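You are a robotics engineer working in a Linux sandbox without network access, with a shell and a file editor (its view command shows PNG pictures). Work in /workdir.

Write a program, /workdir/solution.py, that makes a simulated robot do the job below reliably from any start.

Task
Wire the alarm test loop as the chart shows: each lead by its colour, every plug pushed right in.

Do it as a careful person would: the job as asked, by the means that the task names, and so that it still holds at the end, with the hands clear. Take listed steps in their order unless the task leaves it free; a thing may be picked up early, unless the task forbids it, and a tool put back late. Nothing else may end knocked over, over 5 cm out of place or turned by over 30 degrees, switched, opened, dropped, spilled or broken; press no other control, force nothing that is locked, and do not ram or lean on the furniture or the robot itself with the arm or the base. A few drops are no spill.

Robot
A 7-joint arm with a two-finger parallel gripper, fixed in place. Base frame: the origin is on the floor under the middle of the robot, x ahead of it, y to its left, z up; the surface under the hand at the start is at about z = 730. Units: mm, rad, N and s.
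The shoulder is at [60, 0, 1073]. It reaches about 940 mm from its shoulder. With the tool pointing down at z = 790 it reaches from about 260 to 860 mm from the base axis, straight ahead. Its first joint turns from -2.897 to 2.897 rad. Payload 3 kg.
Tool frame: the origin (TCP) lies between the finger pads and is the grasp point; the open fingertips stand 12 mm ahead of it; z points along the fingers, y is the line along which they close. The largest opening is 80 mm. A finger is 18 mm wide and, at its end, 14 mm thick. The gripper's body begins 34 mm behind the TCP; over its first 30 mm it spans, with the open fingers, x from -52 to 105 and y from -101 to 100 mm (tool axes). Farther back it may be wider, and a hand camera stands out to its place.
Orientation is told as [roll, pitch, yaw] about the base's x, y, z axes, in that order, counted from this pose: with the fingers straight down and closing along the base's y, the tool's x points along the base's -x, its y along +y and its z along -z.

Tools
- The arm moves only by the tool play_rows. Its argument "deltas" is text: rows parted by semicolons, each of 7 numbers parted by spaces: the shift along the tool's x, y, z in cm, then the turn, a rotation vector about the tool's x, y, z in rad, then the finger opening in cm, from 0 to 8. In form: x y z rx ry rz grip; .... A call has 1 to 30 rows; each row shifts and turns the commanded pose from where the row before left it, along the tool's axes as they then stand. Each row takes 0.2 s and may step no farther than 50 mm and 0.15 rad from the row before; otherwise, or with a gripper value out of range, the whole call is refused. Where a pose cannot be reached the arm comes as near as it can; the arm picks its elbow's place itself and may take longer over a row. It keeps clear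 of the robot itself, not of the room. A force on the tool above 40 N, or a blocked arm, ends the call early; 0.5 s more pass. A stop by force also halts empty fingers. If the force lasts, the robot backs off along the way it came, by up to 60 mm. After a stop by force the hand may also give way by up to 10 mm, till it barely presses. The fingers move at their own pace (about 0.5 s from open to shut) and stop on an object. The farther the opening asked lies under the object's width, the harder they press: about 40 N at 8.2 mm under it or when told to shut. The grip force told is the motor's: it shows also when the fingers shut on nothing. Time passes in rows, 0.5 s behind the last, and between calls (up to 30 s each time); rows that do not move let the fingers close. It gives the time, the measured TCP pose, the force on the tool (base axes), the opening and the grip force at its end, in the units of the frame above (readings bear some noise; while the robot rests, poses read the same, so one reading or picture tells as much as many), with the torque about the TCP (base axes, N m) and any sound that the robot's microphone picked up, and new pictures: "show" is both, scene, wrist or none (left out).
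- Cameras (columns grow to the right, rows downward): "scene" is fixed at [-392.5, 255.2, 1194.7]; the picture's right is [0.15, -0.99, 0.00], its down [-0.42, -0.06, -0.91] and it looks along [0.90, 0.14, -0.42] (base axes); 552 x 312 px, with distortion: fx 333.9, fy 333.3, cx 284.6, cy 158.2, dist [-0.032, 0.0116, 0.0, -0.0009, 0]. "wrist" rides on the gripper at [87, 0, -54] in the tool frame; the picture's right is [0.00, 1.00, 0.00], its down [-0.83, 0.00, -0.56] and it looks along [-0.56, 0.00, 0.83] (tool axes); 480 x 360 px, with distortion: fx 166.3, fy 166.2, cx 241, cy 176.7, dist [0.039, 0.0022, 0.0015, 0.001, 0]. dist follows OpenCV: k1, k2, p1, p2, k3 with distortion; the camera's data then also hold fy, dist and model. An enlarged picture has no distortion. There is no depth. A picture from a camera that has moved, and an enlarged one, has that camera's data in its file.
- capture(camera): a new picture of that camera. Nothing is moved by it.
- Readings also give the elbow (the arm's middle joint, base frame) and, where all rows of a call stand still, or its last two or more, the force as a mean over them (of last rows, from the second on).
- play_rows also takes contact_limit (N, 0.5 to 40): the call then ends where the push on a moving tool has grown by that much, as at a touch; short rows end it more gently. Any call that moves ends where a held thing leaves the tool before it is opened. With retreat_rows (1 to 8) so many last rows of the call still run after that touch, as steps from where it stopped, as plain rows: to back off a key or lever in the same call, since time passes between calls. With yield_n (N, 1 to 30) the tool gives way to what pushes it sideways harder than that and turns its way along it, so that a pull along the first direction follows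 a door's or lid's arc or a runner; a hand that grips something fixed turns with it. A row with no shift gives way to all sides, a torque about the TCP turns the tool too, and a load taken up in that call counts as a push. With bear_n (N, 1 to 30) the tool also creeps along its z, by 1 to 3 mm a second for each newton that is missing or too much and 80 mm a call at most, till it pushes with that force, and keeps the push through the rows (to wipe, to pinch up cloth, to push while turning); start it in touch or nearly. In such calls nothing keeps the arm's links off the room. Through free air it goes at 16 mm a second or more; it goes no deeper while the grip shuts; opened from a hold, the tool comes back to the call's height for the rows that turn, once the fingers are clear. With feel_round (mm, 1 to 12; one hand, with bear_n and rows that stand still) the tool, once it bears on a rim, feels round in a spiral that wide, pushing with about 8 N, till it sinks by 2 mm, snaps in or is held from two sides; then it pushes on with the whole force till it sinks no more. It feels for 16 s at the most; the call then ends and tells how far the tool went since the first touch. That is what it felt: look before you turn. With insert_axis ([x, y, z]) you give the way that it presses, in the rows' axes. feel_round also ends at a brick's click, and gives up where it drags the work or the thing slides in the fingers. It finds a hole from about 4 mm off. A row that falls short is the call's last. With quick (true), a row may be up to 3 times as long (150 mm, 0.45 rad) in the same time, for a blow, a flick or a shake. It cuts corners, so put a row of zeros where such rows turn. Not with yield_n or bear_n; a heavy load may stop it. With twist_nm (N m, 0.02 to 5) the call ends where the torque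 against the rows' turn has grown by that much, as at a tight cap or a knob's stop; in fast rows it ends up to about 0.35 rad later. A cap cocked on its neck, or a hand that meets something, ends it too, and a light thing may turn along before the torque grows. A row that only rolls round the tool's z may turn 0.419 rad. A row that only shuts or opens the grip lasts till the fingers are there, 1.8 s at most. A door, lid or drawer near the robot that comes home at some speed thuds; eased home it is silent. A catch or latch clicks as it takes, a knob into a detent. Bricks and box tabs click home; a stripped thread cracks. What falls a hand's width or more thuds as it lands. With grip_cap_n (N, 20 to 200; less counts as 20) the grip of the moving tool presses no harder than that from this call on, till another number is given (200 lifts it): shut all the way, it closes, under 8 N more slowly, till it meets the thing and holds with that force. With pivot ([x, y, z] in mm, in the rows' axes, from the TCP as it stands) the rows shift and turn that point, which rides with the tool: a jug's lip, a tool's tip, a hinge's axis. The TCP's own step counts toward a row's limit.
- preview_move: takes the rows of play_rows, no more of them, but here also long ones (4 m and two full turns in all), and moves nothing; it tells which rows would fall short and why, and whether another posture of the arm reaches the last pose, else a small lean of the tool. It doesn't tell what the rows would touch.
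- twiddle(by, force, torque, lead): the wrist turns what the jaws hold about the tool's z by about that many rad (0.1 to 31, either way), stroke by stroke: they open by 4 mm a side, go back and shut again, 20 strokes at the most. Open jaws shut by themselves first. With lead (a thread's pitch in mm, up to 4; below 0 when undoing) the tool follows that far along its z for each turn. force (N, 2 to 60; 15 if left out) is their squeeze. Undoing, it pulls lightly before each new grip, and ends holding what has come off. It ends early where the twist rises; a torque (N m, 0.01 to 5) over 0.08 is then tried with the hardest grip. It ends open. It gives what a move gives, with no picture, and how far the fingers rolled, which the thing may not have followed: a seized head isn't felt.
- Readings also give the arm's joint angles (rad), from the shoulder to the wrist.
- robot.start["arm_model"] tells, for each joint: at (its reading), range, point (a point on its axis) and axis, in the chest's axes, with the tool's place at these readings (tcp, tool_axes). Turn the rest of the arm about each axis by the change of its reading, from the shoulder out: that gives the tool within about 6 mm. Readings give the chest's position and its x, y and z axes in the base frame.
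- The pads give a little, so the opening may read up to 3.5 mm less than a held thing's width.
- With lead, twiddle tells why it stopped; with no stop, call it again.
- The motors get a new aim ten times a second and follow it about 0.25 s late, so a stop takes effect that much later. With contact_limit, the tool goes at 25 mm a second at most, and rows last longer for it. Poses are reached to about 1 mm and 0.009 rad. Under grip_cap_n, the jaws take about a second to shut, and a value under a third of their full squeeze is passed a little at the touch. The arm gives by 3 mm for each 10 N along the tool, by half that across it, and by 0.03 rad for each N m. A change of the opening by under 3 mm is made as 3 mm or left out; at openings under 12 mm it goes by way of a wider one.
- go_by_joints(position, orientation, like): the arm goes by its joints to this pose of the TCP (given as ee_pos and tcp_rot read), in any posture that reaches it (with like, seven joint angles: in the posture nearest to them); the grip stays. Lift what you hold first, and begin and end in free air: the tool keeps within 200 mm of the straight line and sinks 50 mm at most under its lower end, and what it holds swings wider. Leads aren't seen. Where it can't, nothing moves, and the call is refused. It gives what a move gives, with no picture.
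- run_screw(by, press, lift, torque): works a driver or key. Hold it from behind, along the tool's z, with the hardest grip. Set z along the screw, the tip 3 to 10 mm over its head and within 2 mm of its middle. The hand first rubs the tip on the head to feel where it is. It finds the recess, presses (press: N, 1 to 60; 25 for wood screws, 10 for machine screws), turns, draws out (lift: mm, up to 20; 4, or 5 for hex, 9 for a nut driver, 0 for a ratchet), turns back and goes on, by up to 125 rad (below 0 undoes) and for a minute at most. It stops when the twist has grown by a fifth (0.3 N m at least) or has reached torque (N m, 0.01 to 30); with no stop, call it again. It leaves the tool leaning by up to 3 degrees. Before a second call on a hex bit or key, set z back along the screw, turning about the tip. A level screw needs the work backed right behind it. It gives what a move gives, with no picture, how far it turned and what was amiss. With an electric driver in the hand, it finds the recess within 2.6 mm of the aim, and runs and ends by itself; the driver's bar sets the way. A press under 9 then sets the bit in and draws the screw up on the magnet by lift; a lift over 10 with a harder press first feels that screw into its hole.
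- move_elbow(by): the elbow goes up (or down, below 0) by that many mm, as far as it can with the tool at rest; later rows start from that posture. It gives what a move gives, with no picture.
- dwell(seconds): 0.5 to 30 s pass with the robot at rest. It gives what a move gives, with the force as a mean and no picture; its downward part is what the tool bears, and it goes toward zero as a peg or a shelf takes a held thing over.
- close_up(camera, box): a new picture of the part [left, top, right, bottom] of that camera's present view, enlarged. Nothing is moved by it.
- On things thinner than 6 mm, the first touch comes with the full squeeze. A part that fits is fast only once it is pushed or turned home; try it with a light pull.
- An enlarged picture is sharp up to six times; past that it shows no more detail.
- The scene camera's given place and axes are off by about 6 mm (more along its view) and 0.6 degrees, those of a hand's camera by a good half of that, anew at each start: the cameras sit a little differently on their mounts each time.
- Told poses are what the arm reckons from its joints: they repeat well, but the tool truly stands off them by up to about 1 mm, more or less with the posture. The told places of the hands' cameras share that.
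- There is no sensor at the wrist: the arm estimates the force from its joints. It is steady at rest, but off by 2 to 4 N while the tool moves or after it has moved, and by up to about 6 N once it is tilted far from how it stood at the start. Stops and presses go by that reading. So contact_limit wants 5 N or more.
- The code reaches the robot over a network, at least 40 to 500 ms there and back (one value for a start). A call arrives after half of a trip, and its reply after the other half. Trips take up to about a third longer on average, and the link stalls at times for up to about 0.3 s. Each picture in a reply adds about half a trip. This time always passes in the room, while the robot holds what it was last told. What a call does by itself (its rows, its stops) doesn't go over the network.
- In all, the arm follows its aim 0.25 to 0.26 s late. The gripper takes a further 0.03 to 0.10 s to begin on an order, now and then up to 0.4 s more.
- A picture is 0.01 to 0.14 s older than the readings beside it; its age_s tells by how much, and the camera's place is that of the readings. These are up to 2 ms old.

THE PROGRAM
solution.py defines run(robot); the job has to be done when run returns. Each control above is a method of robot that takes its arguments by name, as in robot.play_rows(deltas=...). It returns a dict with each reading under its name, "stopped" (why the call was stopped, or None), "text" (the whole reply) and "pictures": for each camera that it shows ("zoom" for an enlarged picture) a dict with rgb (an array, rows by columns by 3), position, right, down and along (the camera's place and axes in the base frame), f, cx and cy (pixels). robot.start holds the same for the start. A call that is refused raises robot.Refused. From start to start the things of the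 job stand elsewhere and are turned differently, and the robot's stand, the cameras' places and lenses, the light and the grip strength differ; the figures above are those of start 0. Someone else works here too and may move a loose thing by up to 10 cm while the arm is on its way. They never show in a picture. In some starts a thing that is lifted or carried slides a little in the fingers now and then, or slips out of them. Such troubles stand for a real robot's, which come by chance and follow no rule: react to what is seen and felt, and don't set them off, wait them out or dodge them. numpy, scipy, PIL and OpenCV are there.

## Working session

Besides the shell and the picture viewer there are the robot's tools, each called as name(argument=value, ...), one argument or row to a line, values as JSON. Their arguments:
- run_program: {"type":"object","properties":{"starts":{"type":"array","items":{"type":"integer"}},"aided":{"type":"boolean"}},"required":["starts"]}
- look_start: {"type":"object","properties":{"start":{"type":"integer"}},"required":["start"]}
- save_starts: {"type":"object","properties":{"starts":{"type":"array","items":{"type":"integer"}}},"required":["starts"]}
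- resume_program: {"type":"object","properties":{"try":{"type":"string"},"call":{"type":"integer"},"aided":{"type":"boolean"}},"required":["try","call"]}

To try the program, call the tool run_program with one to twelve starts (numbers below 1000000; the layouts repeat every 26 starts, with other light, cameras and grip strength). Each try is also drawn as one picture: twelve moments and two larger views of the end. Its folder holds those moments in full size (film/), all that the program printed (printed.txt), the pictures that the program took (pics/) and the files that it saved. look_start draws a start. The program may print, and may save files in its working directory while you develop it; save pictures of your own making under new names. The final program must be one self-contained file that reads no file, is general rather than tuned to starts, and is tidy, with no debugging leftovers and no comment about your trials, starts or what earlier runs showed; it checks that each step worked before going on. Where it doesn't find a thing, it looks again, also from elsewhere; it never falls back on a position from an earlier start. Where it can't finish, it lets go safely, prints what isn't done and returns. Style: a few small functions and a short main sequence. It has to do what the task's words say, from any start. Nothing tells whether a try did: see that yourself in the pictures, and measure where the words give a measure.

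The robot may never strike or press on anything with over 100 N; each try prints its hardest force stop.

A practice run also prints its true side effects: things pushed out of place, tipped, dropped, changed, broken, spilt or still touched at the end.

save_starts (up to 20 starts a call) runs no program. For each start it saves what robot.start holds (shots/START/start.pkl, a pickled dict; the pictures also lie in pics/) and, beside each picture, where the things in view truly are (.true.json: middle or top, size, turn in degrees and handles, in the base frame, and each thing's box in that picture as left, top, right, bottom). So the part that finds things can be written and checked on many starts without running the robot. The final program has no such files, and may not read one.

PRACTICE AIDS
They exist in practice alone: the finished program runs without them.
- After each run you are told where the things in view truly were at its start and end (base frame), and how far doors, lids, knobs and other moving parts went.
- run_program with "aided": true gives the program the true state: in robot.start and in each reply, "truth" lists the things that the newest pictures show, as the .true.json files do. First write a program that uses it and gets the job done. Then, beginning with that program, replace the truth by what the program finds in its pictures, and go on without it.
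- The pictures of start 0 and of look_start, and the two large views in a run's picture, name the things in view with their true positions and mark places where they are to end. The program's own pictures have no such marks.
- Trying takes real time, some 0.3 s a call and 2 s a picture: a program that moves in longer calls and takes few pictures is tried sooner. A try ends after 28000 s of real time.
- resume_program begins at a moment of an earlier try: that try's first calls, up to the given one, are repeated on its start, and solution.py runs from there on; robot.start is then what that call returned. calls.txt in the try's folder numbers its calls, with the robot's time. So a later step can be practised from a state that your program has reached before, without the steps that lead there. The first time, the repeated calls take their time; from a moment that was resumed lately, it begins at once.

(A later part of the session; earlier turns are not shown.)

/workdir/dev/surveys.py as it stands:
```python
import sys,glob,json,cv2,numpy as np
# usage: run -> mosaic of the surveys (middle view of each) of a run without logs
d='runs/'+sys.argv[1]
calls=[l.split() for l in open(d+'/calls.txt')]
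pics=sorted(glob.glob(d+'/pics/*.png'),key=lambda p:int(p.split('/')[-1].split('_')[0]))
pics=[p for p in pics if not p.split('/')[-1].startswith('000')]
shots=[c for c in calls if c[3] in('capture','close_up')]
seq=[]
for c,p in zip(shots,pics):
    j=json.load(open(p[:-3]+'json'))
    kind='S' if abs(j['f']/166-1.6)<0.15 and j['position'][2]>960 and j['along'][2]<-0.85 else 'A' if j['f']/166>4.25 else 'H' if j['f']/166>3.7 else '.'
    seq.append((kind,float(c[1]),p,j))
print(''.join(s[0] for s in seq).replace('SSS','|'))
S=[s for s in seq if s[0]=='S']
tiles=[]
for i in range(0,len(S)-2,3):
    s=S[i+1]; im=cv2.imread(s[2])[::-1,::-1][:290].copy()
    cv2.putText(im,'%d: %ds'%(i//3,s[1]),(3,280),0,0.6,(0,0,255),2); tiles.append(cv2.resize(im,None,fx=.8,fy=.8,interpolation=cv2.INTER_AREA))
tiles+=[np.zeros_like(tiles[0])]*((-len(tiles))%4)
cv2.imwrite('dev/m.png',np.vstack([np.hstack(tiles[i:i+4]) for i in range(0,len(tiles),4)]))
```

View /workdir/dev/m.png

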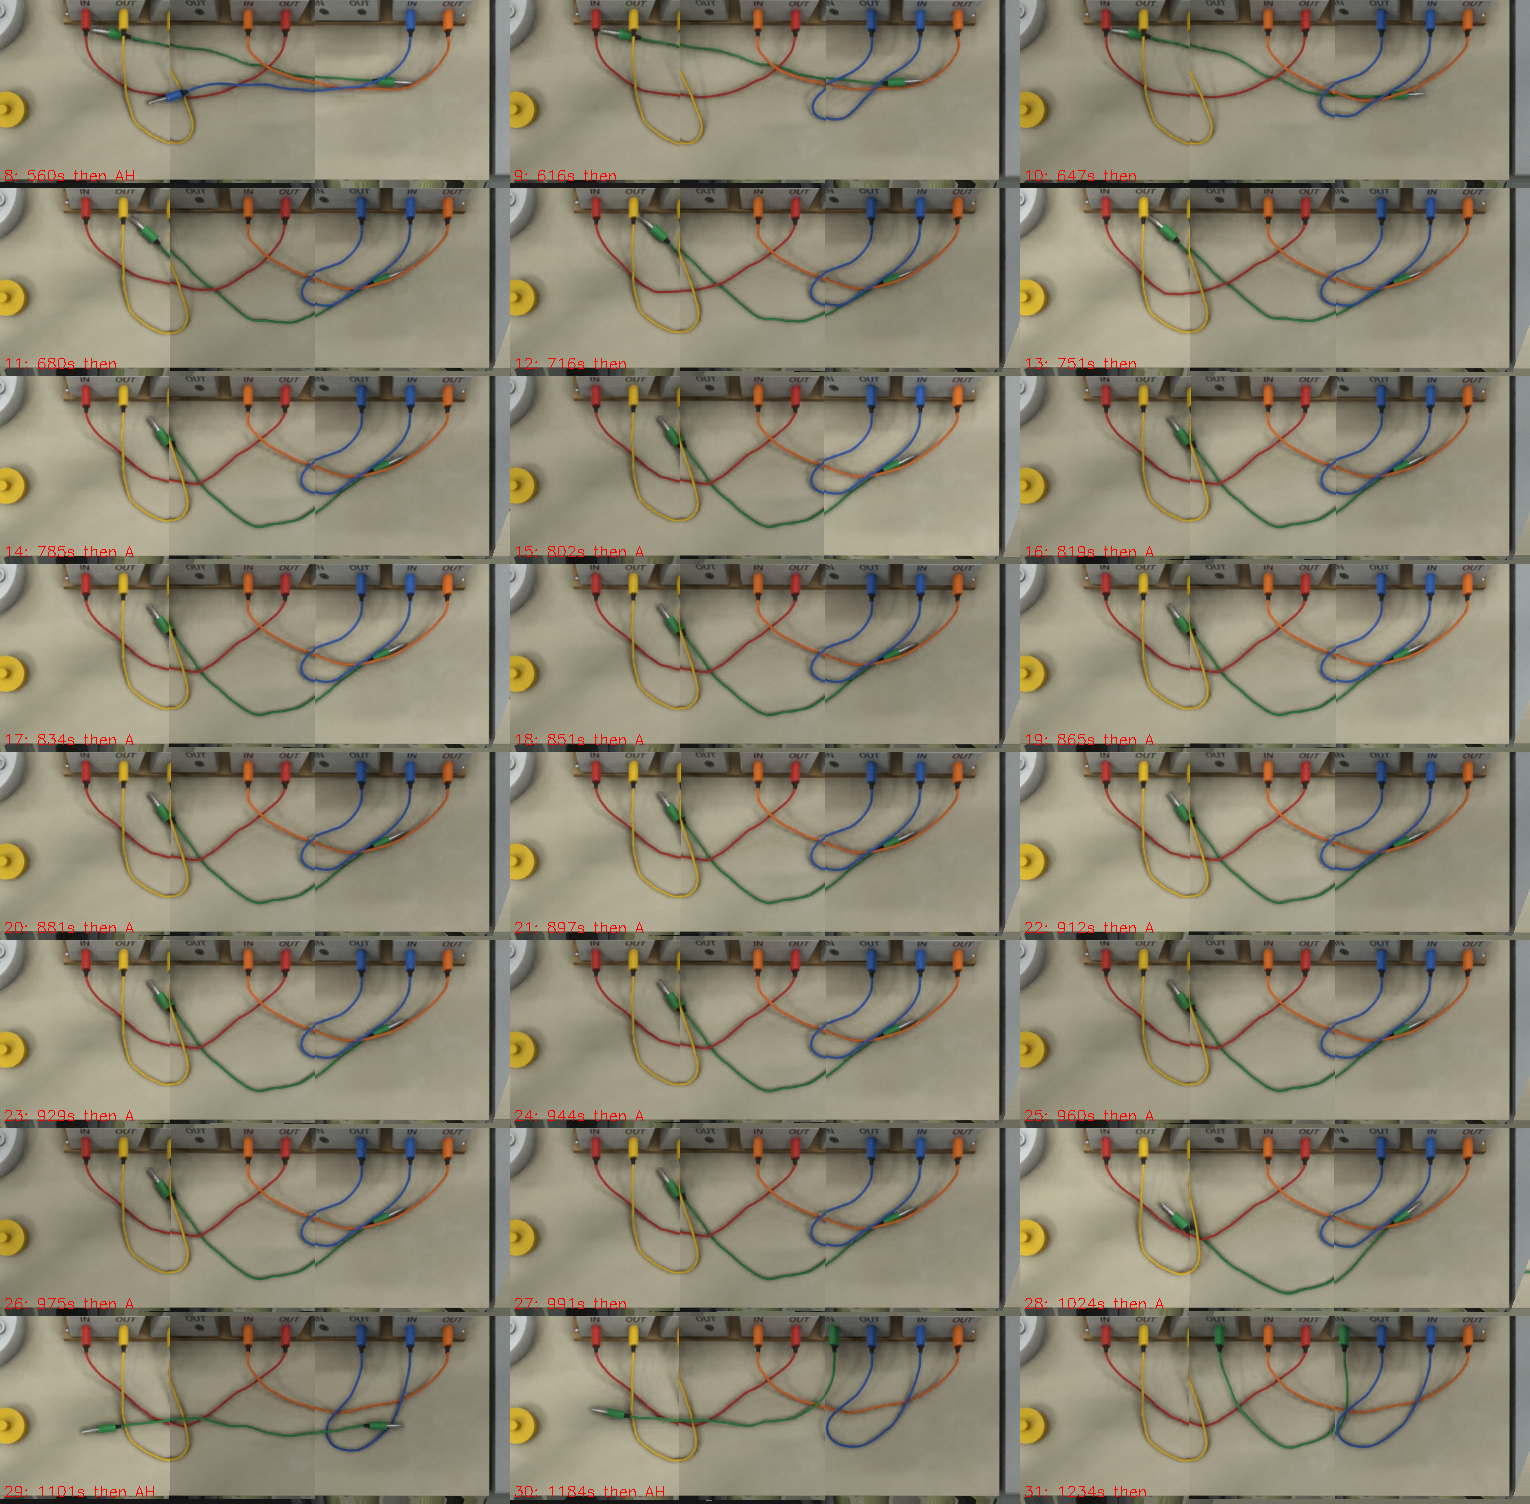

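run_program(
  starts=[4028,4029,5034,5036,5032,5035,5037,5030,5031,5033,5024,5039],
)

```text
start 4028: the program ran to its end; ended at 1138 s after 542 calls; force stops 0; side effects: none; picture: runs/047_start4028/film.png
truly, at the start (base frame, mm): red lead middle [337.0, 461.0, 733.0]; red plug middle [102.0, 439.0, 737.0], turned 95.0 degrees; red plug middle [572.0, 481.0, 737.0], turned 95.0 degrees; yellow lead middle [508.0, 278.0, 733.0]; yellow plug middle [272.0, 275.0, 737.0], turned 91.0 degrees; yellow plug middle [744.0, 283.0, 737.0], turned 91.0 degrees; green lead middle [426.0, 373.0, 733.0]; green plug middle [190.0, 376.0, 737.0], turned 90.0 degrees; green plug middle [662.0, 373.0, 737.0], turned 90.0 degrees; blue lead middle [414.0, 322.0, 733.0]; blue plug middle [178.0, 332.0, 737.0], turned 88.0 degrees; blue plug middle [650.0, 313.0, 737.0], turned 88.0 degrees; orange lead middle [552.0, 452.0, 733.0]; orange plug middle [316.0, 449.0, 737.0], turned 91.0 degrees; orange plug middle [788.0, 457.0, 737.0], turned 91.0 degrees
truly, at the end (base frame, mm): red lead middle [325.0, 424.0, 741.0]; red plug middle [165.0, 516.0, 761.0], turned 0.0 degrees; red plug middle [489.0, 516.0, 761.0], turned -179.0 degrees; yellow lead middle [267.0, 389.0, 742.0]; yellow plug middle [223.0, 516.0, 761.0], turned 0.0 degrees; yellow plug middle [298.0, 516.0, 761.0], turned -179.0 degrees; green lead middle [468.0, 397.0, 741.0]; green plug middle [356.0, 516.0, 761.0], turned 0.0 degrees; green plug middle [564.0, 516.0, 761.0], turned -180.0 degrees; blue lead middle [652.0, 389.0, 742.0]; blue plug middle [622.0, 516.0, 761.0], turned 0.0 degrees; blue plug middle [697.0, 516.0, 761.0], turned -180.0 degrees; orange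 lead middle [596.0, 426.0, 742.0]; orange plug middle [755.0, 516.0, 761.0], turned 0.0 degrees; orange plug middle [431.0, 516.0, 761.0], turned -180.0 degrees

start 4029: the program ran to its end; ended at 1040 s after 528 calls; force stops 0; side effects: none; picture: runs/047_start4029/film.png
truly, at the start (base frame, mm): red lead middle [407.0, 415.0, 733.0]; red plug middle [171.0, 416.0, 737.0], turned 90.0 degrees; red plug middle [643.0, 412.0, 737.0], turned 90.0 degrees; yellow lead middle [518.0, 289.0, 733.0]; yellow plug middle [282.0, 292.0, 737.0], turned 89.0 degrees; yellow plug middle [754.0, 287.0, 737.0], turned 89.0 degrees; green lead middle [552.0, 352.0, 733.0]; green plug middle [316.0, 360.0, 737.0], turned 88.0 degrees; green plug middle [788.0, 345.0, 737.0], turned 88.0 degrees; blue lead middle [423.0, 311.0, 733.0]; blue plug middle [659.0, 311.0, 737.0], turned 90.0 degrees; orange lead middle [399.0, 479.0, 733.0]; orange plug middle [164.0, 495.0, 737.0], turned 86.0 degrees; orange plug middle [635.0, 465.0, 737.0], turned 86.0 degrees; yellow dust cap middle [35.0, 370.0, 744.0], turned 0.0 degrees
truly, at the end (base frame, mm): red lead middle [326.0, 423.0, 749.0]; red plug middle [165.0, 516.0, 761.0], turned 0.0 degrees; red plug middle [489.0, 516.0, 761.0], turned 180.0 degrees; yellow lead middle [271.0, 389.0, 741.0]; yellow plug middle [298.0, 516.0, 761.0], turned 0.0 degrees; yellow plug middle [223.0, 516.0, 761.0], turned 180.0 degrees; green lead middle [465.0, 396.0, 743.0]; green plug middle [356.0, 516.0, 761.0], turned 0.0 degrees; green plug middle [564.0, 516.0, 761.0], turned -180.0 degrees; blue lead middle [670.0, 389.0, 742.0]; blue plug middle [622.0, 516.0, 761.0], turned 0.0 degrees; blue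 plug middle [697.0, 516.0, 761.0], turned -180.0 degrees; orange lead middle [594.0, 428.0, 743.0]; orange plug middle [431.0, 516.0, 761.0], turned -180.0 degrees; orange plug middle [755.0, 516.0, 761.0], turned 0.0 degrees

start 5034: the program ran to its end; ended at 1121 s after 567 calls; force stops 0; side effects: none; picture: runs/047_start5034/film.png
truly, at the start (base frame, mm): red lead middle [325.0, 418.0, 734.0]; red plug middle [90.0, 417.0, 737.0], turned 88.0 degrees; red plug middle [551.0, 467.0, 737.0], turned 113.0 degrees; yellow lead middle [451.0, 280.0, 733.0]; yellow plug middle [216.0, 287.0, 737.0], turned 88.0 degrees; yellow plug middle [687.0, 275.0, 737.0], turned 88.0 degrees; green lead middle [464.0, 431.0, 734.0]; green plug middle [240.0, 497.0, 737.0], turned 83.0 degrees; green plug middle [691.0, 398.0, 737.0], turned 93.0 degrees; blue lead middle [377.0, 360.0, 733.0]; blue plug middle [141.0, 372.0, 737.0], turned 87.0 degrees; blue plug middle [613.0, 350.0, 737.0], turned 87.0 degrees; orange lead middle [427.0, 438.0, 733.0]; orange plug middle [194.0, 456.0, 737.0], turned 90.0 degrees; orange plug middle [659.0, 449.0, 737.0], turned 95.0 degrees
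truly, at the end (base frame, mm): red lead middle [276.0, 423.0, 742.0]; red plug middle [115.0, 516.0, 761.0], turned 0.0 degrees; red plug middle [439.0, 516.0, 761.0], turned -180.0 degrees; yellow lead middle [234.0, 393.0, 742.0]; yellow plug middle [248.0, 516.0, 761.0], turned 0.0 degrees; yellow plug middle [173.0, 516.0, 761.0], turned 180.0 degrees; green lead middle [417.0, 397.0, 742.0]; green plug middle [514.0, 516.0, 761.0], turned 0.0 degrees; green plug middle [306.0, 516.0, 761.0], turned -180.0 degrees; blue lead middle [623.0, 390.0, 743.0]; blue plug middle [572.0, 516.0, 761.0], turned 0.0 degrees; blue plug middle [647.0, 516.0, 761.0], turned -180.0 degrees; orange lead middle [546.0, 429.0, 744.0]; orange plug middle [705.0, 516.0, 761.0], turned 0.0 degrees; orange plug middle [381.0, 516.0, 761.0], turned -180.0 degrees

start 5036: the program ran to its end; ended at 1018 s after 540 calls; force stops 0; side effects: none; picture: runs/047_start5036/film.png
truly, at the start (base frame, mm): red lead middle [391.0, 493.0, 733.0]; red plug middle [156.0, 478.0, 737.0], turned 93.0 degrees; red plug middle [627.0, 505.0, 737.0], turned 93.0 degrees; yellow lead middle [473.0, 299.0, 733.0]; yellow plug middle [243.0, 346.0, 737.0], turned 70.0 degrees; yellow plug middle [709.0, 282.0, 737.0], turned 87.0 degrees; green lead middle [379.0, 345.0, 733.0]; green plug middle [151.0, 289.0, 737.0], turned 101.0 degrees; green plug middle [611.0, 382.0, 737.0], turned 89.0 degrees; blue lead middle [316.0, 342.0, 733.0]; blue plug middle [80.0, 355.0, 737.0], turned 85.0 degrees; blue plug middle [550.0, 318.0, 737.0], turned 83.0 degrees; orange lead middle [488.0, 453.0, 733.0]; orange plug middle [253.0, 477.0, 737.0], turned 85.0 degrees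; orange plug middle [723.0, 430.0, 737.0], turned 84.0 degrees; yellow dust cap middle [-15.0, 370.0, 744.0], turned 0.0 degrees
truly, at the end (base frame, mm): red lead middle [276.0, 426.0, 747.0]; red plug middle [439.0, 516.0, 761.0], turned 0.0 degrees; red plug middle [115.0, 516.0, 761.0], turned -3.0 degrees; yellow lead middle [235.0, 394.0, 742.0]; yellow plug middle [248.0, 516.0, 761.0], turned 0.0 degrees; yellow plug middle [173.0, 516.0, 761.0], turned -180.0 degrees; green lead middle [410.0, 396.0, 743.0]; green plug middle [514.0, 516.0, 761.0], turned 0.0 degrees; green plug middle [306.0, 516.0, 761.0], turned 180.0 degrees; blue lead middle [594.0, 391.0, 745.0]; blue plug middle [572.0, 516.0, 761.0], turned 0.0 degrees; blue plug middle [647.0, 516.0, 761.0], turned -180.0 degrees; orange lead middle [546.0, 426.0, 742.0]; orange plug middle [381.0, 516.0, 761.0], turned 0.0 degrees; orange plug middle [705.0, 516.0, 761.0], turned -180.0 degrees

start 5032: the program ran to its end; ended at 995 s after 499 calls; force stops 0; side effects: none; picture: runs/047_start5032/film.png
truly, at the start (base frame, mm): red lead middle [356.0, 452.0, 733.0]; red plug middle [122.0, 418.0, 737.0], turned 98.0 degrees; red plug middle [588.0, 486.0, 737.0], turned 91.0 degrees; yellow lead middle [483.0, 289.0, 733.0]; yellow plug middle [247.0, 280.0, 737.0], turned 93.0 degrees; yellow plug middle [718.0, 301.0, 737.0], turned 93.0 degrees; green lead middle [500.0, 373.0, 733.0]; green plug middle [264.0, 367.0, 737.0], turned 92.0 degrees; green plug middle [736.0, 381.0, 737.0], turned 92.0 degrees; blue lead middle [394.0, 308.0, 733.0]; blue plug middle [158.0, 296.0, 737.0], turned 93.0 degrees; blue plug middle [629.0, 321.0, 737.0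], turned 93.0 degrees; orange lead middle [447.0, 460.0, 734.0]; orange plug middle [220.0, 467.0, 737.0], turned 106.0 degrees; orange plug middle [667.0, 473.0, 737.0], turned 117.0 degrees
truly, at the end (base frame, mm): red lead middle [324.0, 422.0, 743.0]; red plug middle [165.0, 516.0, 761.0], turned 0.0 degrees; red plug middle [489.0, 516.0, 761.0], turned -180.0 degrees; yellow lead middle [320.0, 422.0, 748.0]; yellow plug middle [298.0, 516.0, 761.0], turned 0.0 degrees; yellow plug middle [223.0, 516.0, 761.0], turned 180.0 degrees; green lead middle [461.0, 398.0, 743.0]; green plug middle [564.0, 516.0, 761.0], turned -180.0 degrees; green plug middle [356.0, 516.0, 761.0], turned -179.0 degrees; blue lead middle [671.0, 390.0, 742.0]; blue plug middle [697.0, 516.0, 761.0], turned 0.0 degrees; blue plug middle [622.0, 516.0, 761.0], turned 179.0 degrees; orange lead middle [596.0, 425.0, 741.0]; orange plug middle [431.0, 516.0, 761.0], turned 0.0 degrees; orange plug middle [755.0, 516.0, 761.0], turned 180.0 degrees

start 5035: the program ran to its end; ended at 1261 s after 587 calls; force stops 0; side effects: none; picture: runs/047_start5035/film.png
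truly, at the start (base frame, mm): red lead middle [280.0, 467.0, 733.0]; red plug middle [47.0, 480.0, 737.0], turned 92.0 degrees; red plug middle [511.0, 469.0, 737.0], turned 103.0 degrees; yellow lead middle [307.0, 286.0, 733.0]; yellow plug middle [71.0, 286.0, 737.0], turned 90.0 degrees; yellow plug middle [543.0, 288.0, 737.0], turned 90.0 degrees; green lead middle [357.0, 390.0, 733.0]; green plug middle [121.0, 387.0, 737.0], turned 91.0 degrees; green plug middle [593.0, 394.0, 737.0], turned 91.0 degrees; blue lead middle [399.0, 351.0, 733.0]; blue plug middle [163.0, 347.0, 737.0], turned 91.0 degrees; blue plug middle [635.0, 357.0, 737.0], turned 91.0 degrees; orange lead middle [356.0, 472.0, 734.0]; orange plug middle [125.0, 432.0, 737.0], turned 91.0 degrees; orange plug middle [587.0, 506.0, 737.0], turned 88.0 degrees
truly, at the end (base frame, mm): red lead middle [234.0, 424.0, 741.0]; red plug middle [389.0, 516.0, 761.0], turned 0.0 degrees; red plug middle [65.0, 516.0, 761.0], turned -180.0 degrees; yellow lead middle [191.0, 397.0, 742.0]; yellow plug middle [123.0, 516.0, 761.0], turned 0.0 degrees; yellow plug middle [198.0, 516.0, 761.0], turned 180.0 degrees; green lead middle [364.0, 397.0, 742.0]; green plug middle [256.0, 516.0, 761.0], turned 0.0 degrees; green plug middle [464.0, 516.0, 761.0], turned 180.0 degrees; blue lead middle [501.0, 419.0, 749.0]; blue plug middle [522.0, 516.0, 761.0], turned 0.0 degrees; blue plug middle [597.0, 516.0, 761.0], turned 180.0 degrees; orange lead middle [496.0, 427.0, 744.0]; orange plug middle [655.0, 516.0, 761.0], turned -179.0 degrees; orange plug middle [331.0, 516.0, 761.0], turned -179.0 degrees

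start 5037: the program ran to its end; ended at 1160 s after 579 calls; force stops 1, the hardest at 40 N; side effects: none; picture: runs/047_start5037/film.png
truly, at the start (base frame, mm): red lead middle [371.0, 477.0, 733.0]; red plug middle [139.0, 496.0, 737.0], turned 94.0 degrees; red plug middle [603.0, 466.0, 737.0], turned 96.0 degrees; yellow lead middle [467.0, 304.0, 733.0]; yellow plug middle [231.0, 294.0, 737.0], turned 93.0 degrees; yellow plug middle [703.0, 316.0, 737.0], turned 93.0 degrees; green lead middle [453.0, 381.0, 733.0]; green plug middle [217.0, 384.0, 737.0], turned 89.0 degrees; green plug middle [689.0, 379.0, 737.0], turned 89.0 degrees; blue lead middle [349.0, 331.0, 733.0]; blue plug middle [113.0, 339.0, 737.0], turned 88.0 degrees; blue plug middle [585.0, 325.0, 737.0], turned 88.0 degrees; orange lead middle [461.0, 464.0, 734.0]; orange plug middle [231.0, 473.0, 737.0], turned 70.0 degrees; orange plug middle [692.0, 505.0, 737.0], turned 95.0 degrees
truly, at the end (base frame, mm): red lead middle [275.0, 427.0, 743.0]; red plug middle [439.0, 516.0, 761.0], turned 180.0 degrees; red plug middle [115.0, 516.0, 761.0], turned 0.0 degrees; yellow lead middle [216.0, 389.0, 742.0]; yellow plug middle [248.0, 516.0, 761.0], turned 0.0 degrees; yellow plug middle [173.0, 516.0, 761.0], turned 180.0 degrees; green lead middle [417.0, 397.0, 743.0]; green plug middle [306.0, 516.0, 761.0], turned 0.0 degrees; green plug middle [514.0, 516.0, 761.0], turned -180.0 degrees; blue lead middle [590.0, 392.0, 740.0]; blue plug middle [572.0, 516.0, 761.0], turned 0.0 degrees; blue plug middle [647.0, 516.0, 761.0], turned 180.0 degrees; orange lead middle [546.0, 422.0, 746.0]; orange plug middle [381.0, 516.0, 761.0], turned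 0.0 degrees; orange plug middle [705.0, 516.0, 761.0], turned -180.0 degrees

start 5030: the program ran to its end; ended at 1062 s after 549 calls; force stops 0; side effects: none; picture: runs/047_start5030/film.png
truly, at the start (base frame, mm): red lead middle [354.0, 399.0, 734.0]; red plug middle [119.0, 379.0, 737.0], turned 94.0 degrees; red plug middle [590.0, 410.0, 737.0], turned 93.0 degrees; yellow lead middle [518.0, 348.0, 735.0]; yellow plug middle [318.0, 464.0, 737.0], turned 61.0 degrees; yellow plug middle [731.0, 335.0, 737.0], turned 116.0 degrees; green lead middle [546.0, 489.0, 733.0]; green plug middle [311.0, 485.0, 737.0], turned 88.0 degrees; green plug middle [782.0, 500.0, 737.0], turned 92.0 degrees; blue lead middle [360.0, 305.0, 733.0]; blue plug middle [125.0, 288.0, 737.0], turned 94.0 degrees; blue plug middle [593.0, 339.0, 737.0], turned 103.0 degrees; orange lead middle [459.0, 421.0, 733.0]; orange plug middle [228.0, 374.0, 737.0], turned 99.0 degrees; orange plug middle [690.0, 472.0, 737.0], turned 102.0 degrees
truly, at the end (base frame, mm): red lead middle [327.0, 426.0, 741.0]; red plug middle [165.0, 516.0, 761.0], turned 0.0 degrees; red plug middle [489.0, 516.0, 761.0], turned -180.0 degrees; yellow lead middle [274.0, 389.0, 742.0]; yellow plug middle [298.0, 516.0, 761.0], turned 0.0 degrees; yellow plug middle [223.0, 516.0, 761.0], turned 180.0 degrees; green lead middle [458.0, 397.0, 745.0]; green plug middle [564.0, 516.0, 761.0], turned -180.0 degrees; green plug middle [356.0, 516.0, 761.0], turned 0.0 degrees; blue lead middle [631.0, 396.0, 745.0]; blue plug middle [697.0, 516.0, 761.0], turned 0.0 degrees; blue plug middle [622.0, 516.0, 761.0], turned -180.0 degrees; orange lead middle [596.0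, 425.0, 741.0]; orange plug middle [755.0, 516.0, 761.0], turned 0.0 degrees; orange plug middle [431.0, 516.0, 761.0], turned -180.0 degrees

start 5031: the program ran to its end; ended at 1488 s after 613 calls; force stops 0; side effects: none; picture: runs/047_start5031/film.png
truly, at the start (base frame, mm): red lead middle [380.0, 436.0, 733.0]; red plug middle [145.0, 455.0, 737.0], turned 85.0 degrees; red plug middle [615.0, 416.0, 737.0], turned 85.0 degrees; yellow lead middle [553.0, 298.0, 733.0]; yellow plug middle [318.0, 281.0, 737.0], turned 99.0 degrees; yellow plug middle [789.0, 302.0, 737.0], turned 91.0 degrees; green lead middle [503.0, 490.0, 733.0]; green plug middle [267.0, 491.0, 737.0], turned 90.0 degrees; green plug middle [739.0, 491.0, 737.0], turned 90.0 degrees; blue lead middle [468.0, 311.0, 733.0]; blue plug middle [233.0, 296.0, 737.0], turned 97.0 degrees; blue plug middle [704.0, 327.0, 737.0], turned 94.0 degrees; orange lead middle [510.0, 410.0, 733.0]; orange plug middle [276.0, 436.0, 737.0], turned 84.0 degrees; orange plug middle [745.0, 386.0, 737.0], turned 84.0 degrees; yellow dust cap middle [35.0, 370.0, 744.0], turned 0.0 degrees
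truly, at the end (base frame, mm): red lead middle [326.0, 424.0, 744.0]; red plug middle [489.0, 516.0, 761.0], turned 0.0 degrees; red plug middle [165.0, 516.0, 761.0], turned 180.0 degrees; yellow lead middle [281.0, 392.0, 742.0]; yellow plug middle [298.0, 516.0, 761.0], turned 0.0 degrees; yellow plug middle [223.0, 516.0, 761.0], turned 180.0 degrees; green lead middle [463.0, 397.0, 743.0]; green plug middle [564.0, 516.0, 761.0], turned -179.0 degrees; green plug middle [356.0, 516.0, 761.0], turned -3.0 degrees; blue lead middle [665.0, 389.0, 741.0]; blue plug middle [622.0, 516.0, 761.0], turned 0.0 degrees; blue plug middle [697.0, 516.0, 761.0], turned -180.0 degrees; orange lead middle [594.0, 424.0, 749.0]; orange plug middle [431.0, 516.0, 761.0], turned 179.0 degrees; orange plug middle [755.0, 516.0, 761.0], turned 1.0 degrees

start 5033: the program ran to its end; ended at 1123 s after 576 calls; force stops 0; side effects: none; picture: runs/047_start5033/film.png
truly, at the start (base frame, mm): red lead middle [519.0, 493.0, 733.0]; red plug middle [284.0, 500.0, 737.0], turned 88.0 degrees; red plug middle [755.0, 486.0, 737.0], turned 88.0 degrees; yellow lead middle [450.0, 291.0, 733.0]; yellow plug middle [214.0, 298.0, 737.0], turned 88.0 degrees; yellow plug middle [686.0, 285.0, 737.0], turned 88.0 degrees; green lead middle [524.0, 342.0, 733.0]; green plug middle [288.0, 352.0, 737.0], turned 88.0 degrees; green plug middle [760.0, 333.0, 737.0], turned 88.0 degrees; blue lead middle [389.0, 433.0, 733.0]; blue plug middle [157.0, 429.0, 737.0], turned 82.0 degrees; blue plug middle [621.0, 472.0, 737.0], turned 92.0 degrees; orange lead middle [522.0, 389.0, 734.0]; orange plug middle [312.0, 474.0, 737.0], turned 59.0 degrees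; orange plug middle [742.0, 418.0, 737.0], turned 113.0 degrees
truly, at the end (base frame, mm): red lead middle [329.0, 427.0, 741.0]; red plug middle [489.0, 516.0, 761.0], turned 0.0 degrees; red plug middle [165.0, 516.0, 761.0], turned -180.0 degrees; yellow lead middle [293.0, 398.0, 743.0]; yellow plug middle [298.0, 516.0, 761.0], turned 0.0 degrees; yellow plug middle [223.0, 516.0, 761.0], turned 180.0 degrees; green lead middle [466.0, 396.0, 743.0]; green plug middle [356.0, 516.0, 761.0], turned 0.0 degrees; green plug middle [564.0, 516.0, 761.0], turned -180.0 degrees; blue lead middle [636.0, 394.0, 741.0]; blue plug middle [697.0, 516.0, 761.0], turned -3.0 degrees; blue plug middle [622.0, 516.0, 761.0], turned -180.0 degrees; orange lead middle [596.0, 425.0, 742.0]; orange plug middle [431.0, 516.0, 761.0], turned 0.0 degrees; orange plug middle [755.0, 516.0, 761.0], turned -180.0 degrees

start 5024: the program ran to its end; ended at 1106 s after 519 calls; force stops 0; side effects: none; picture: runs/047_start5024/film.png
truly, at the start (base frame, mm): red lead middle [349.0, 424.0, 734.0]; red plug middle [115.0, 452.0, 737.0], turned 83.0 degrees; red plug middle [583.0, 395.0, 737.0], turned 86.0 degrees; yellow lead middle [463.0, 315.0, 733.0]; yellow plug middle [228.0, 300.0, 737.0], turned 95.0 degrees; yellow plug middle [698.0, 337.0, 737.0], turned 94.0 degrees; green lead middle [443.0, 428.0, 733.0]; green plug middle [214.0, 485.0, 737.0], turned 76.0 degrees; green plug middle [674.0, 389.0, 737.0], turned 81.0 degrees; blue lead middle [355.0, 324.0, 734.0]; blue plug middle [120.0, 336.0, 737.0], turned 87.0 degrees; blue plug middle [589.0, 295.0, 737.0], turned 80.0 degrees; orange lead middle [459.0, 418.0, 734.0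]; orange plug middle [224.0, 431.0, 737.0], turned 91.0 degrees; orange plug middle [688.0, 447.0, 737.0], turned 106.0 degrees; yellow dust cap middle [-15.0, 370.0, 744.0], turned 0.0 degrees
truly, at the end (base frame, mm): red lead middle [275.0, 424.0, 744.0]; red plug middle [439.0, 516.0, 761.0], turned 0.0 degrees; red plug middle [115.0, 516.0, 761.0], turned -180.0 degrees; yellow lead middle [234.0, 393.0, 742.0]; yellow plug middle [248.0, 516.0, 761.0], turned 0.0 degrees; yellow plug middle [173.0, 516.0, 761.0], turned -180.0 degrees; green lead middle [411.0, 396.0, 741.0]; green plug middle [306.0, 516.0, 761.0], turned 0.0 degrees; green plug middle [514.0, 516.0, 761.0], turned -180.0 degrees; blue lead middle [616.0, 390.0, 745.0]; blue plug middle [572.0, 516.0, 761.0], turned -180.0 degrees; blue plug middle [647.0, 516.0, 761.0], turned 0.0 degrees; orange lead middle [539.0, 423.0, 745.0]; orange plug middle [705.0, 516.0, 761.0], turned 1.0 degrees; orange plug middle [381.0, 516.0, 761.0], turned 180.0 degrees

start 5039: the program ran to its end; ended at 1063 s after 535 calls; force stops 0; side effects: none; picture: runs/047_start5039/film.png
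truly, at the start (base frame, mm): red lead middle [409.0, 400.0, 733.0]; red plug middle [173.0, 396.0, 737.0], turned 91.0 degrees; red plug middle [642.0, 427.0, 737.0], turned 106.0 degrees; yellow lead middle [424.0, 284.0, 733.0]; yellow plug middle [660.0, 288.0, 737.0], turned 91.0 degrees; green lead middle [507.0, 428.0, 733.0]; green plug middle [278.0, 485.0, 737.0], turned 76.0 degrees; green plug middle [736.0, 374.0, 737.0], turned 77.0 degrees; blue lead middle [397.0, 329.0, 733.0]; blue plug middle [162.0, 335.0, 737.0], turned 89.0 degrees; blue plug middle [633.0, 325.0, 737.0], turned 89.0 degrees; orange lead middle [395.0, 498.0, 733.0]; orange plug middle [159.0, 496.0, 737.0], turned 91.0 degrees; orange plug middle [631.0, 502.0, 737.0], turned 91.0 degrees
truly, at the end (base frame, mm): red lead middle [325.0, 424.0, 742.0]; red plug middle [165.0, 516.0, 761.0], turned 0.0 degrees; red plug middle [489.0, 516.0, 761.0], turned -180.0 degrees; yellow lead middle [280.0, 394.0, 744.0]; yellow plug middle [223.0, 516.0, 761.0], turned 0.0 degrees; yellow plug middle [298.0, 516.0, 761.0], turned -180.0 degrees; green lead middle [462.0, 396.0, 743.0]; green plug middle [356.0, 516.0, 761.0], turned 0.0 degrees; green plug middle [564.0, 516.0, 761.0], turned -180.0 degrees; blue lead middle [598.0, 426.0, 751.0]; blue plug middle [697.0, 516.0, 761.0], turned 0.0 degrees; blue plug middle [622.0, 516.0, 761.0], turned -180.0 degrees; orange lead middle [596.0, 425.0, 741.0]; orange plug middle [431.0, 516.0, 761.0], turned 0.0 degrees; orange plug middle [755.0, 516.0, 761.0], turned -180.0 degrees
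```

```bash
cd /workdir; for s in 4028 4029 5034 5036 5032 5035 5037 5030 5031 5033 5024 5039; do echo -n "$s [$(cat runs/047_start$s/printed.txt | tr '\n' ' ')] "; python3 dev/surveys.py 047_start$s | tail -1 | cut -c1-250; done; head -5 runs/047_start5037/calls.txt | cut -c1-200; grep -n -i -E "stop|force|block" runs/047_start5037/calls.txt | cut -c1-250 | head -20
```

```text
4028 [] .........|AH|AH||A|AH|AH|AH|AH|AH|AH|A|AH|AH||
4029 [] .........||A|AH|AH|AH|AH|AH|AH|AH|AH|AH|AH||
5034 [] .........|AH|AH|||AH|AH||AH|AH|AH|AH|AH|H|AH||
5036 [] .........||A|AH|AH|AH|AH|AH|AH|AH|AH|AH|AH|AH||
5032 [] .........||AH|AH|AH|AH|AH|AH|AH|AH|AH|AH||
5035 [] .........||AH|AH|||||A|AH|AH|AH|AH|AH|AH|AH|AH||
5037 [] .........||A||AH|AH|AH|AH|AH|AH|AH|AH||A|AH|AH||
5030 [] .........|||AH|AH|AH|AH|AH|AH|AH|AH|AH|AH|AH||
5031 [] .........|||AH|AH|AH|AH|AH|AH|AH|AH||A|AH|AH|H|AH||
5033 [] .........|||A|AH|AH|AH|AH|AH|AH||A|AH|AH|AH|AH||
5024 [] .........|AH|AH|AH|AH||A|AH|AH|AH|AH|AH|AH||
5039 [] .........|||A|AH|AH|AH|AH|AH|AH|AH|AH|AH|AH||
1 0.1 s capture
2 3.1 s go_by_joints
3 3.3 s capture
4 5.0 s go_by_joints
5 6.1 s play_rows
```

```bash
cd /workdir && python3 - <<'EOF'
import json,glob
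d='runs/047_start5037'
calls=[l.split() for l in open(d+'/calls.txt')]
# print compact sequence with times, broken at pictures
line=''
prev=0
for c in calls:
    k={'capture':'C','close_up':'Z','play_rows':'r','go_by_joints':'J'}.get(c[3],c[3])
    t=float(c[1])
    if k=='Z':
        line+=' Z'
    elif k=='J': line+=' | %s@%d J'%(c[0],t)
    else: line+=' %s%.0f'%(k,t-prev)
    prev=t
print(line.replace(' | ','\n'))
EOF
python3 dev/surveys2.py 047_start5037 0 17 dev/m.png
```

```text
 C0
2@3 J C0
4@5 J r1 C0 r2 C0 r2 C0 r2 C0 r2 C0 r2 C0 r2
18@21 J Z
20@24 J Z r2 Z r2 Z r6
27@37 J r2 r3 r1 r2 r1 r1 r2 r1 r6
37@58 J Z r2 Z r2 Z r5
44@71 J r1 Z r4 r1 r4 r17 r7 r1 r6 r6 r4 r1 r3 r1 r6
60@137 J Z r2 Z r2 Z r5
67@149 J r2 r3 r1 r4 r1 r1 r2 r2 r6
77@173 J Z r2 Z r2 Z r4
84@184 J r2 Z r4 r1 r4 r17 r7 r1 r6 r9 r1 Z r2 r4 r1 r1 r1 r1 r1 r1 r1 r1 r1 r1 r2 r1 r2
112@257 J Z r2 Z r2 Z r3
119@269 J r1 Z r4 r1 r4 r6 r1 Z r2 r4 r1 r1 r1 r1 r1 r1 r1 r1 r1 r1 r1 r2
142@307 J Z r2 Z r2 Z r3
149@318 J r2 Z r4 r1 r4 r19 r7 r1 r6 r9 r2 Z r2 r4 r1 r1 r1 r1 r1 r1 r1 r1 r1 r1 r2
175@391 J Z r2 Z r2 Z r3
182@402 J r1 Z r4 r1 r4 r13 r1 Z r2 r4 r1 r1 r1 r1 r1 r1 r1 r1 r1 r1 r2
204@447 J Z r2 Z r2 Z r3
211@458 J r1 Z r4 r1 r4 r18 r5 r6 r10 r1 Z r2 r4 r1 r1 r1 r1 r1 r1 r1 r1 r1 r2 r1 r2
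237@529 J Z r2 Z r2 Z r3
244@541 J r1 Z r4 r1 r4 r13 r1 Z r2 r4 r1 r1 r1 r1 r1 r1 r1 r1 r1 r1 r1 r2
267@585 J Z r2 Z r2 Z r3
274@596 J r1 Z r4 r1 r4 r17 r7 r1 r6 r10 r2 Z r2 r4 r1 r1 r1 r1 r1 r1 r1 r1 r1 r2 r1 r2
301@670 J Z r3 Z r2 Z r4
308@683 J r1 Z r4 r1 r4 r5 r1 Z r2 r4 r1 r1 r1 r1 r1 r1 r1 r1 r1 r1 r1 r1 r2
332@721 J Z r2 Z r2 Z r4
339@731 J r2 r3 r1 r2 r1 r1 r2 r2 r6
349@752 J Z r2 Z r2 Z r4
356@765 J r1 Z r4 r1 r4 r21 r7 r2 r6 r6 r4 r1 r3 r1 r6
372@834 J Z r2 Z r2 Z r3
379@845 J r2 Z r4 r1 r4 r17 r7 r1 r6 r9 r2 Z r2 r4 r1 r1 r1 r1 r1 r1 r1 r1 r1 r1 r1 r2
406@919 J Z r2 Z r2 Z r3
413@929 J r2 Z r4 r1 r4 r8 r1 Z r2 r4 r1 r1 r1 r1 r1 r1 r1 r1 r1 r1 r1 r1 r2
437@970 J Z r2 Z r2 Z r2
444@980 J r1 r3 r1 r1 r1 r1 r1 r1 r1 r1 r2 r1
457@996 J r1 r4 r1 r1 r1 r1 r1 r1 r1 r1 r2 r1
470@1014 J r1 r3 r1 r1 r1 r1 r1 r1 r1 r1 r2 r1
483@1031 J r1 r4 r1 r1 r1 r1 r1 r1 r1 r1 r2 r1
496@1048 J r1 r3 r1 r1 r1 r1 r1 r1 r1 r1 r2 r1
509@1065 J r1 r3 r1 r1 r1 r1 r1 r1 r1 r1 r2 r1
522@1083 J r1 r4 r1 r1 r1 r1 r1 r1 r1 r1 r2 r1
535@1100 J r1 r3 r1 r1 r1 r1 r1 r1 r1 r1 r2 r1
548@1117 J r1 r3 r1 r1 r1 r1 r1 r1 r1 r1 r2 r1
561@1134 J r1 r4 r1 r1 r1 r1 r1 r1 r1 r1 r2
573@1152 J Z r2 Z r3 Z
579@1160 J
```

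View /workdir/dev/m.png

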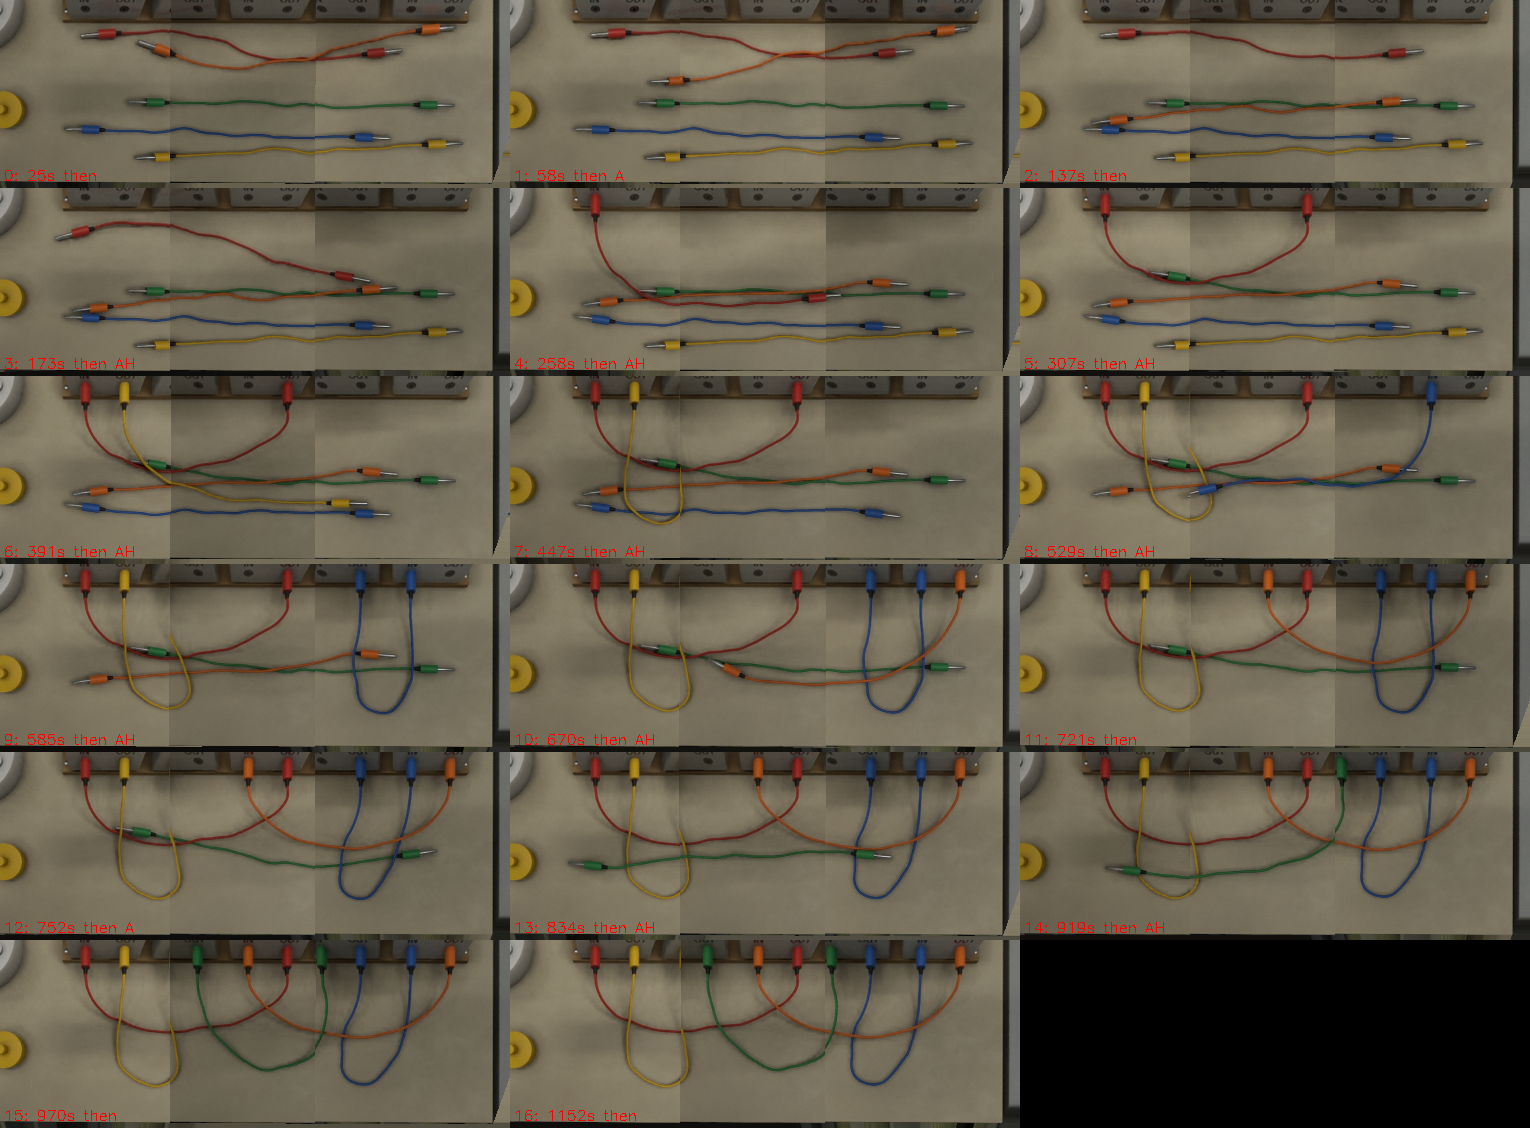

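```bash
cd /workdir && cmp solution.py dev/final_c.py && cat > solution.py <<'EOF'
def run(robot):
    print(robot.start['text'][:700])
EOF
sed -n '27,36p;67,76p;339,348p' runs/047_start5037/calls.txt | tr '\n' ';'
```

```text
27 37.4 s go_by_joints;28 39.0 s play_rows;29 42.3 s play_rows;30 43.5 s play_rows;31 45.6 s play_rows;32 46.4 s play_rows;33 47.5 s play_rows;34 49.7 s play_rows;35 51.1 s play_rows;36 57.0 s play_rows;67 149.0 s go_by_joints;68 151.2 s play_rows;69 154.5 s play_rows;70 155.8 s play_rows;71 159.8 s play_rows;72 160.8 s play_rows;73 162.0 s play_rows;74 164.2 s play_rows;75 165.7 s play_rows;76 171.5 s play_rows;339 731.5 s go_by_joints;340 733.0 s play_rows;341 736.2 s play_rows;342 737.5 s play_rows;343 739.9 s play_rows;344 740.7 s play_rows;345 741.8 s play_rows;346 744.0 s play_rows;347 745.5 s play_rows;348 751.3 s play_rows;
```

resume_program(
  try="047_start5037",
  call=71,
)

```text
start 5037: the program ran to its end; ended at 160 s after 0 calls; force stops 1, the hardest at 40 N; side effects: red lead is still touched; picture: runs/048_start5037/film.png
truly, at the start (base frame, mm): red lead middle [371.0, 477.0, 733.0]; red plug middle [139.0, 496.0, 737.0], turned 94.0 degrees; red plug middle [603.0, 466.0, 737.0], turned 96.0 degrees; yellow lead middle [467.0, 304.0, 733.0]; yellow plug middle [231.0, 294.0, 737.0], turned 93.0 degrees; yellow plug middle [703.0, 316.0, 737.0], turned 93.0 degrees; green lead middle [453.0, 381.0, 733.0]; green plug middle [217.0, 384.0, 737.0], turned 89.0 degrees; green plug middle [689.0, 379.0, 737.0], turned 89.0 degrees; blue lead middle [349.0, 331.0, 733.0]; blue plug middle [113.0, 339.0, 737.0], turned 88.0 degrees; blue plug middle [585.0, 325.0, 737.0], turned 88.0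 degrees; orange lead middle [461.0, 464.0, 734.0]; orange plug middle [231.0, 473.0, 737.0], turned 70.0 degrees; orange plug middle [692.0, 505.0, 737.0], turned 95.0 degrees
truly, at the end (base frame, mm): red lead middle [323.0, 456.0, 735.0]; red plug middle [98.0, 472.0, 737.0], turned -73.0 degrees; red plug middle [544.0, 405.0, 743.0], turned -72.0 degrees; green lead middle [453.0, 381.0, 733.0]; green plug middle [217.0, 383.0, 737.0], turned 89.0 degrees; blue lead middle [349.0, 331.0, 733.0]; blue plug middle [113.0, 339.0, 737.0], turned 88.0 degrees; orange lead middle [361.0, 372.0, 734.0]; orange plug middle [596.0, 386.0, 738.0], turned -84.0 degrees; orange plug middle [126.0, 354.0, 737.0], turned -84.0 degrees
time: 159.8
ee_pos: [492.9, 401.3, 746.3]
tcp_rot: [0.0, -0.246, 1.573]
wrist_force: [0.7, 0.1, 1.3]
wrist_torque: [0.12, 0.12, 0.02]
finger_gap: 0.0
grasp_force: 28.7
joint angles: [0.522, 0.686, 0.216, 2.11, 0.264, 0.206, -1.145]
elbow: [279.0, 145.9, 1266.0]
joints allow a turn about the tool's z of: [3.84, -3.491]
chest position: [-0.2, 0.1, 1073.0]
chest axes: [[1.0, 0.0, 0.0], [0.0, 1.0, 0.0], [0.0, 0.0, 1.0]]
stops so far: 1, the hardest at 40 N
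```

```bash
cd /workdir && cat runs/048_start5037/printed.txt | head -30
```

```text
time: 159.8
ee_pos: [492.9, 401.3, 746.3]
tcp_rot: [0.0, -0.246, 1.573]
wrist_force: [0.7, 0.1, 1.3]
wrist_torque: [0.12, 0.12, 0.02]
finger_gap: 0.0
grasp_force: 28.7
joint angles: [0.522, 0.686, 0.216, 2.11, 0.264, 0.206, -1.145]
elbow: [279.0, 145.9, 1266.0]
joints allow a turn about the tool's z of: [3.84, -3.491]
chest position: [-0.2, 0.1, 1073.0]
chest axes: [[1.0, 0.0, 0.0], [0.0, 1.0, 0.0], [0.0, 0.0, 1.0]]
stops so far: 1, the hardest at 40 N
```

resume_program(
  try="047_start5037",
  call=31,
)

```text
start 5037: the program ran to its end; ended at 46 s after 0 calls; force stops 1, the hardest at 40 N; side effects: orange lead is still touched; picture: runs/049_start5037/film.png
truly, at the start (base frame, mm): red lead middle [371.0, 477.0, 733.0]; red plug middle [139.0, 496.0, 737.0], turned 94.0 degrees; red plug middle [603.0, 466.0, 737.0], turned 96.0 degrees; yellow lead middle [467.0, 304.0, 733.0]; yellow plug middle [231.0, 294.0, 737.0], turned 93.0 degrees; yellow plug middle [703.0, 316.0, 737.0], turned 93.0 degrees; green lead middle [453.0, 381.0, 733.0]; green plug middle [217.0, 384.0, 737.0], turned 89.0 degrees; green plug middle [689.0, 379.0, 737.0], turned 89.0 degrees; blue lead middle [349.0, 331.0, 733.0]; blue plug middle [113.0, 339.0, 737.0], turned 88.0 degrees; blue plug middle [585.0, 325.0, 737.0], turned 88.0 degrees; orange lead middle [461.0, 464.0, 734.0]; orange plug middle [231.0, 473.0, 737.0], turned 70.0 degrees; orange plug middle [692.0, 505.0, 737.0], turned 95.0 degrees
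truly, at the end (base frame, mm): red lead middle [372.0, 480.0, 733.0]; red plug middle [138.0, 497.0, 737.0], turned 94.0 degrees; yellow lead middle [467.0, 304.0, 733.0]; green lead middle [453.0, 381.0, 733.0]; green plug middle [217.0, 383.0, 737.0], turned 89.0 degrees; blue lead middle [349.0, 331.0, 733.0]; blue plug middle [113.0, 339.0, 737.0], turned 88.0 degrees; orange lead middle [468.0, 462.0, 734.0]; orange plug middle [238.0, 414.0, 739.0], turned 80.0 degrees; yellow dust cap middle [-15.0, 370.0, 744.0], turned 0.0 degrees; alarm cover middle [-65.0, 540.0, 752.0], turned 0.0 degrees; grey chamber lid middle [-95.0, 390.0, 736.0], turned 0.0 degrees; teal test button middle [-115.0, 315.0, 736.0], turned 0.0 degrees
time: 45.6
ee_pos: [289.7, 427.2, 747.3]
tcp_rot: [-0.002, -0.106, 1.309]
wrist_force: [-1.1, -0.1, 1.2]
wrist_torque: [-0.03, -0.05, 0.05]
finger_gap: 0.0
grasp_force: 28.6
joint angles: [1.054, 0.515, 0.031, 2.449, 0.098, 0.075, -0.326]
elbow: [170.0, 198.9, 1307.0]
joints allow a turn about the tool's z of: [3.142, -4.363]
chest position: [-0.4, -0.2, 1073.0]
chest axes: [[1.0, 0.0, 0.0003], [0.0, 1.0, 0.0003], [-0.0003, -0.0003, 1.0]]
stops so far: 1, the hardest at 40 N
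stopped in row 8: the force on the tool passed its limit at 40 N (the readings are from after the stop); the commanded pose is now the measured one
```

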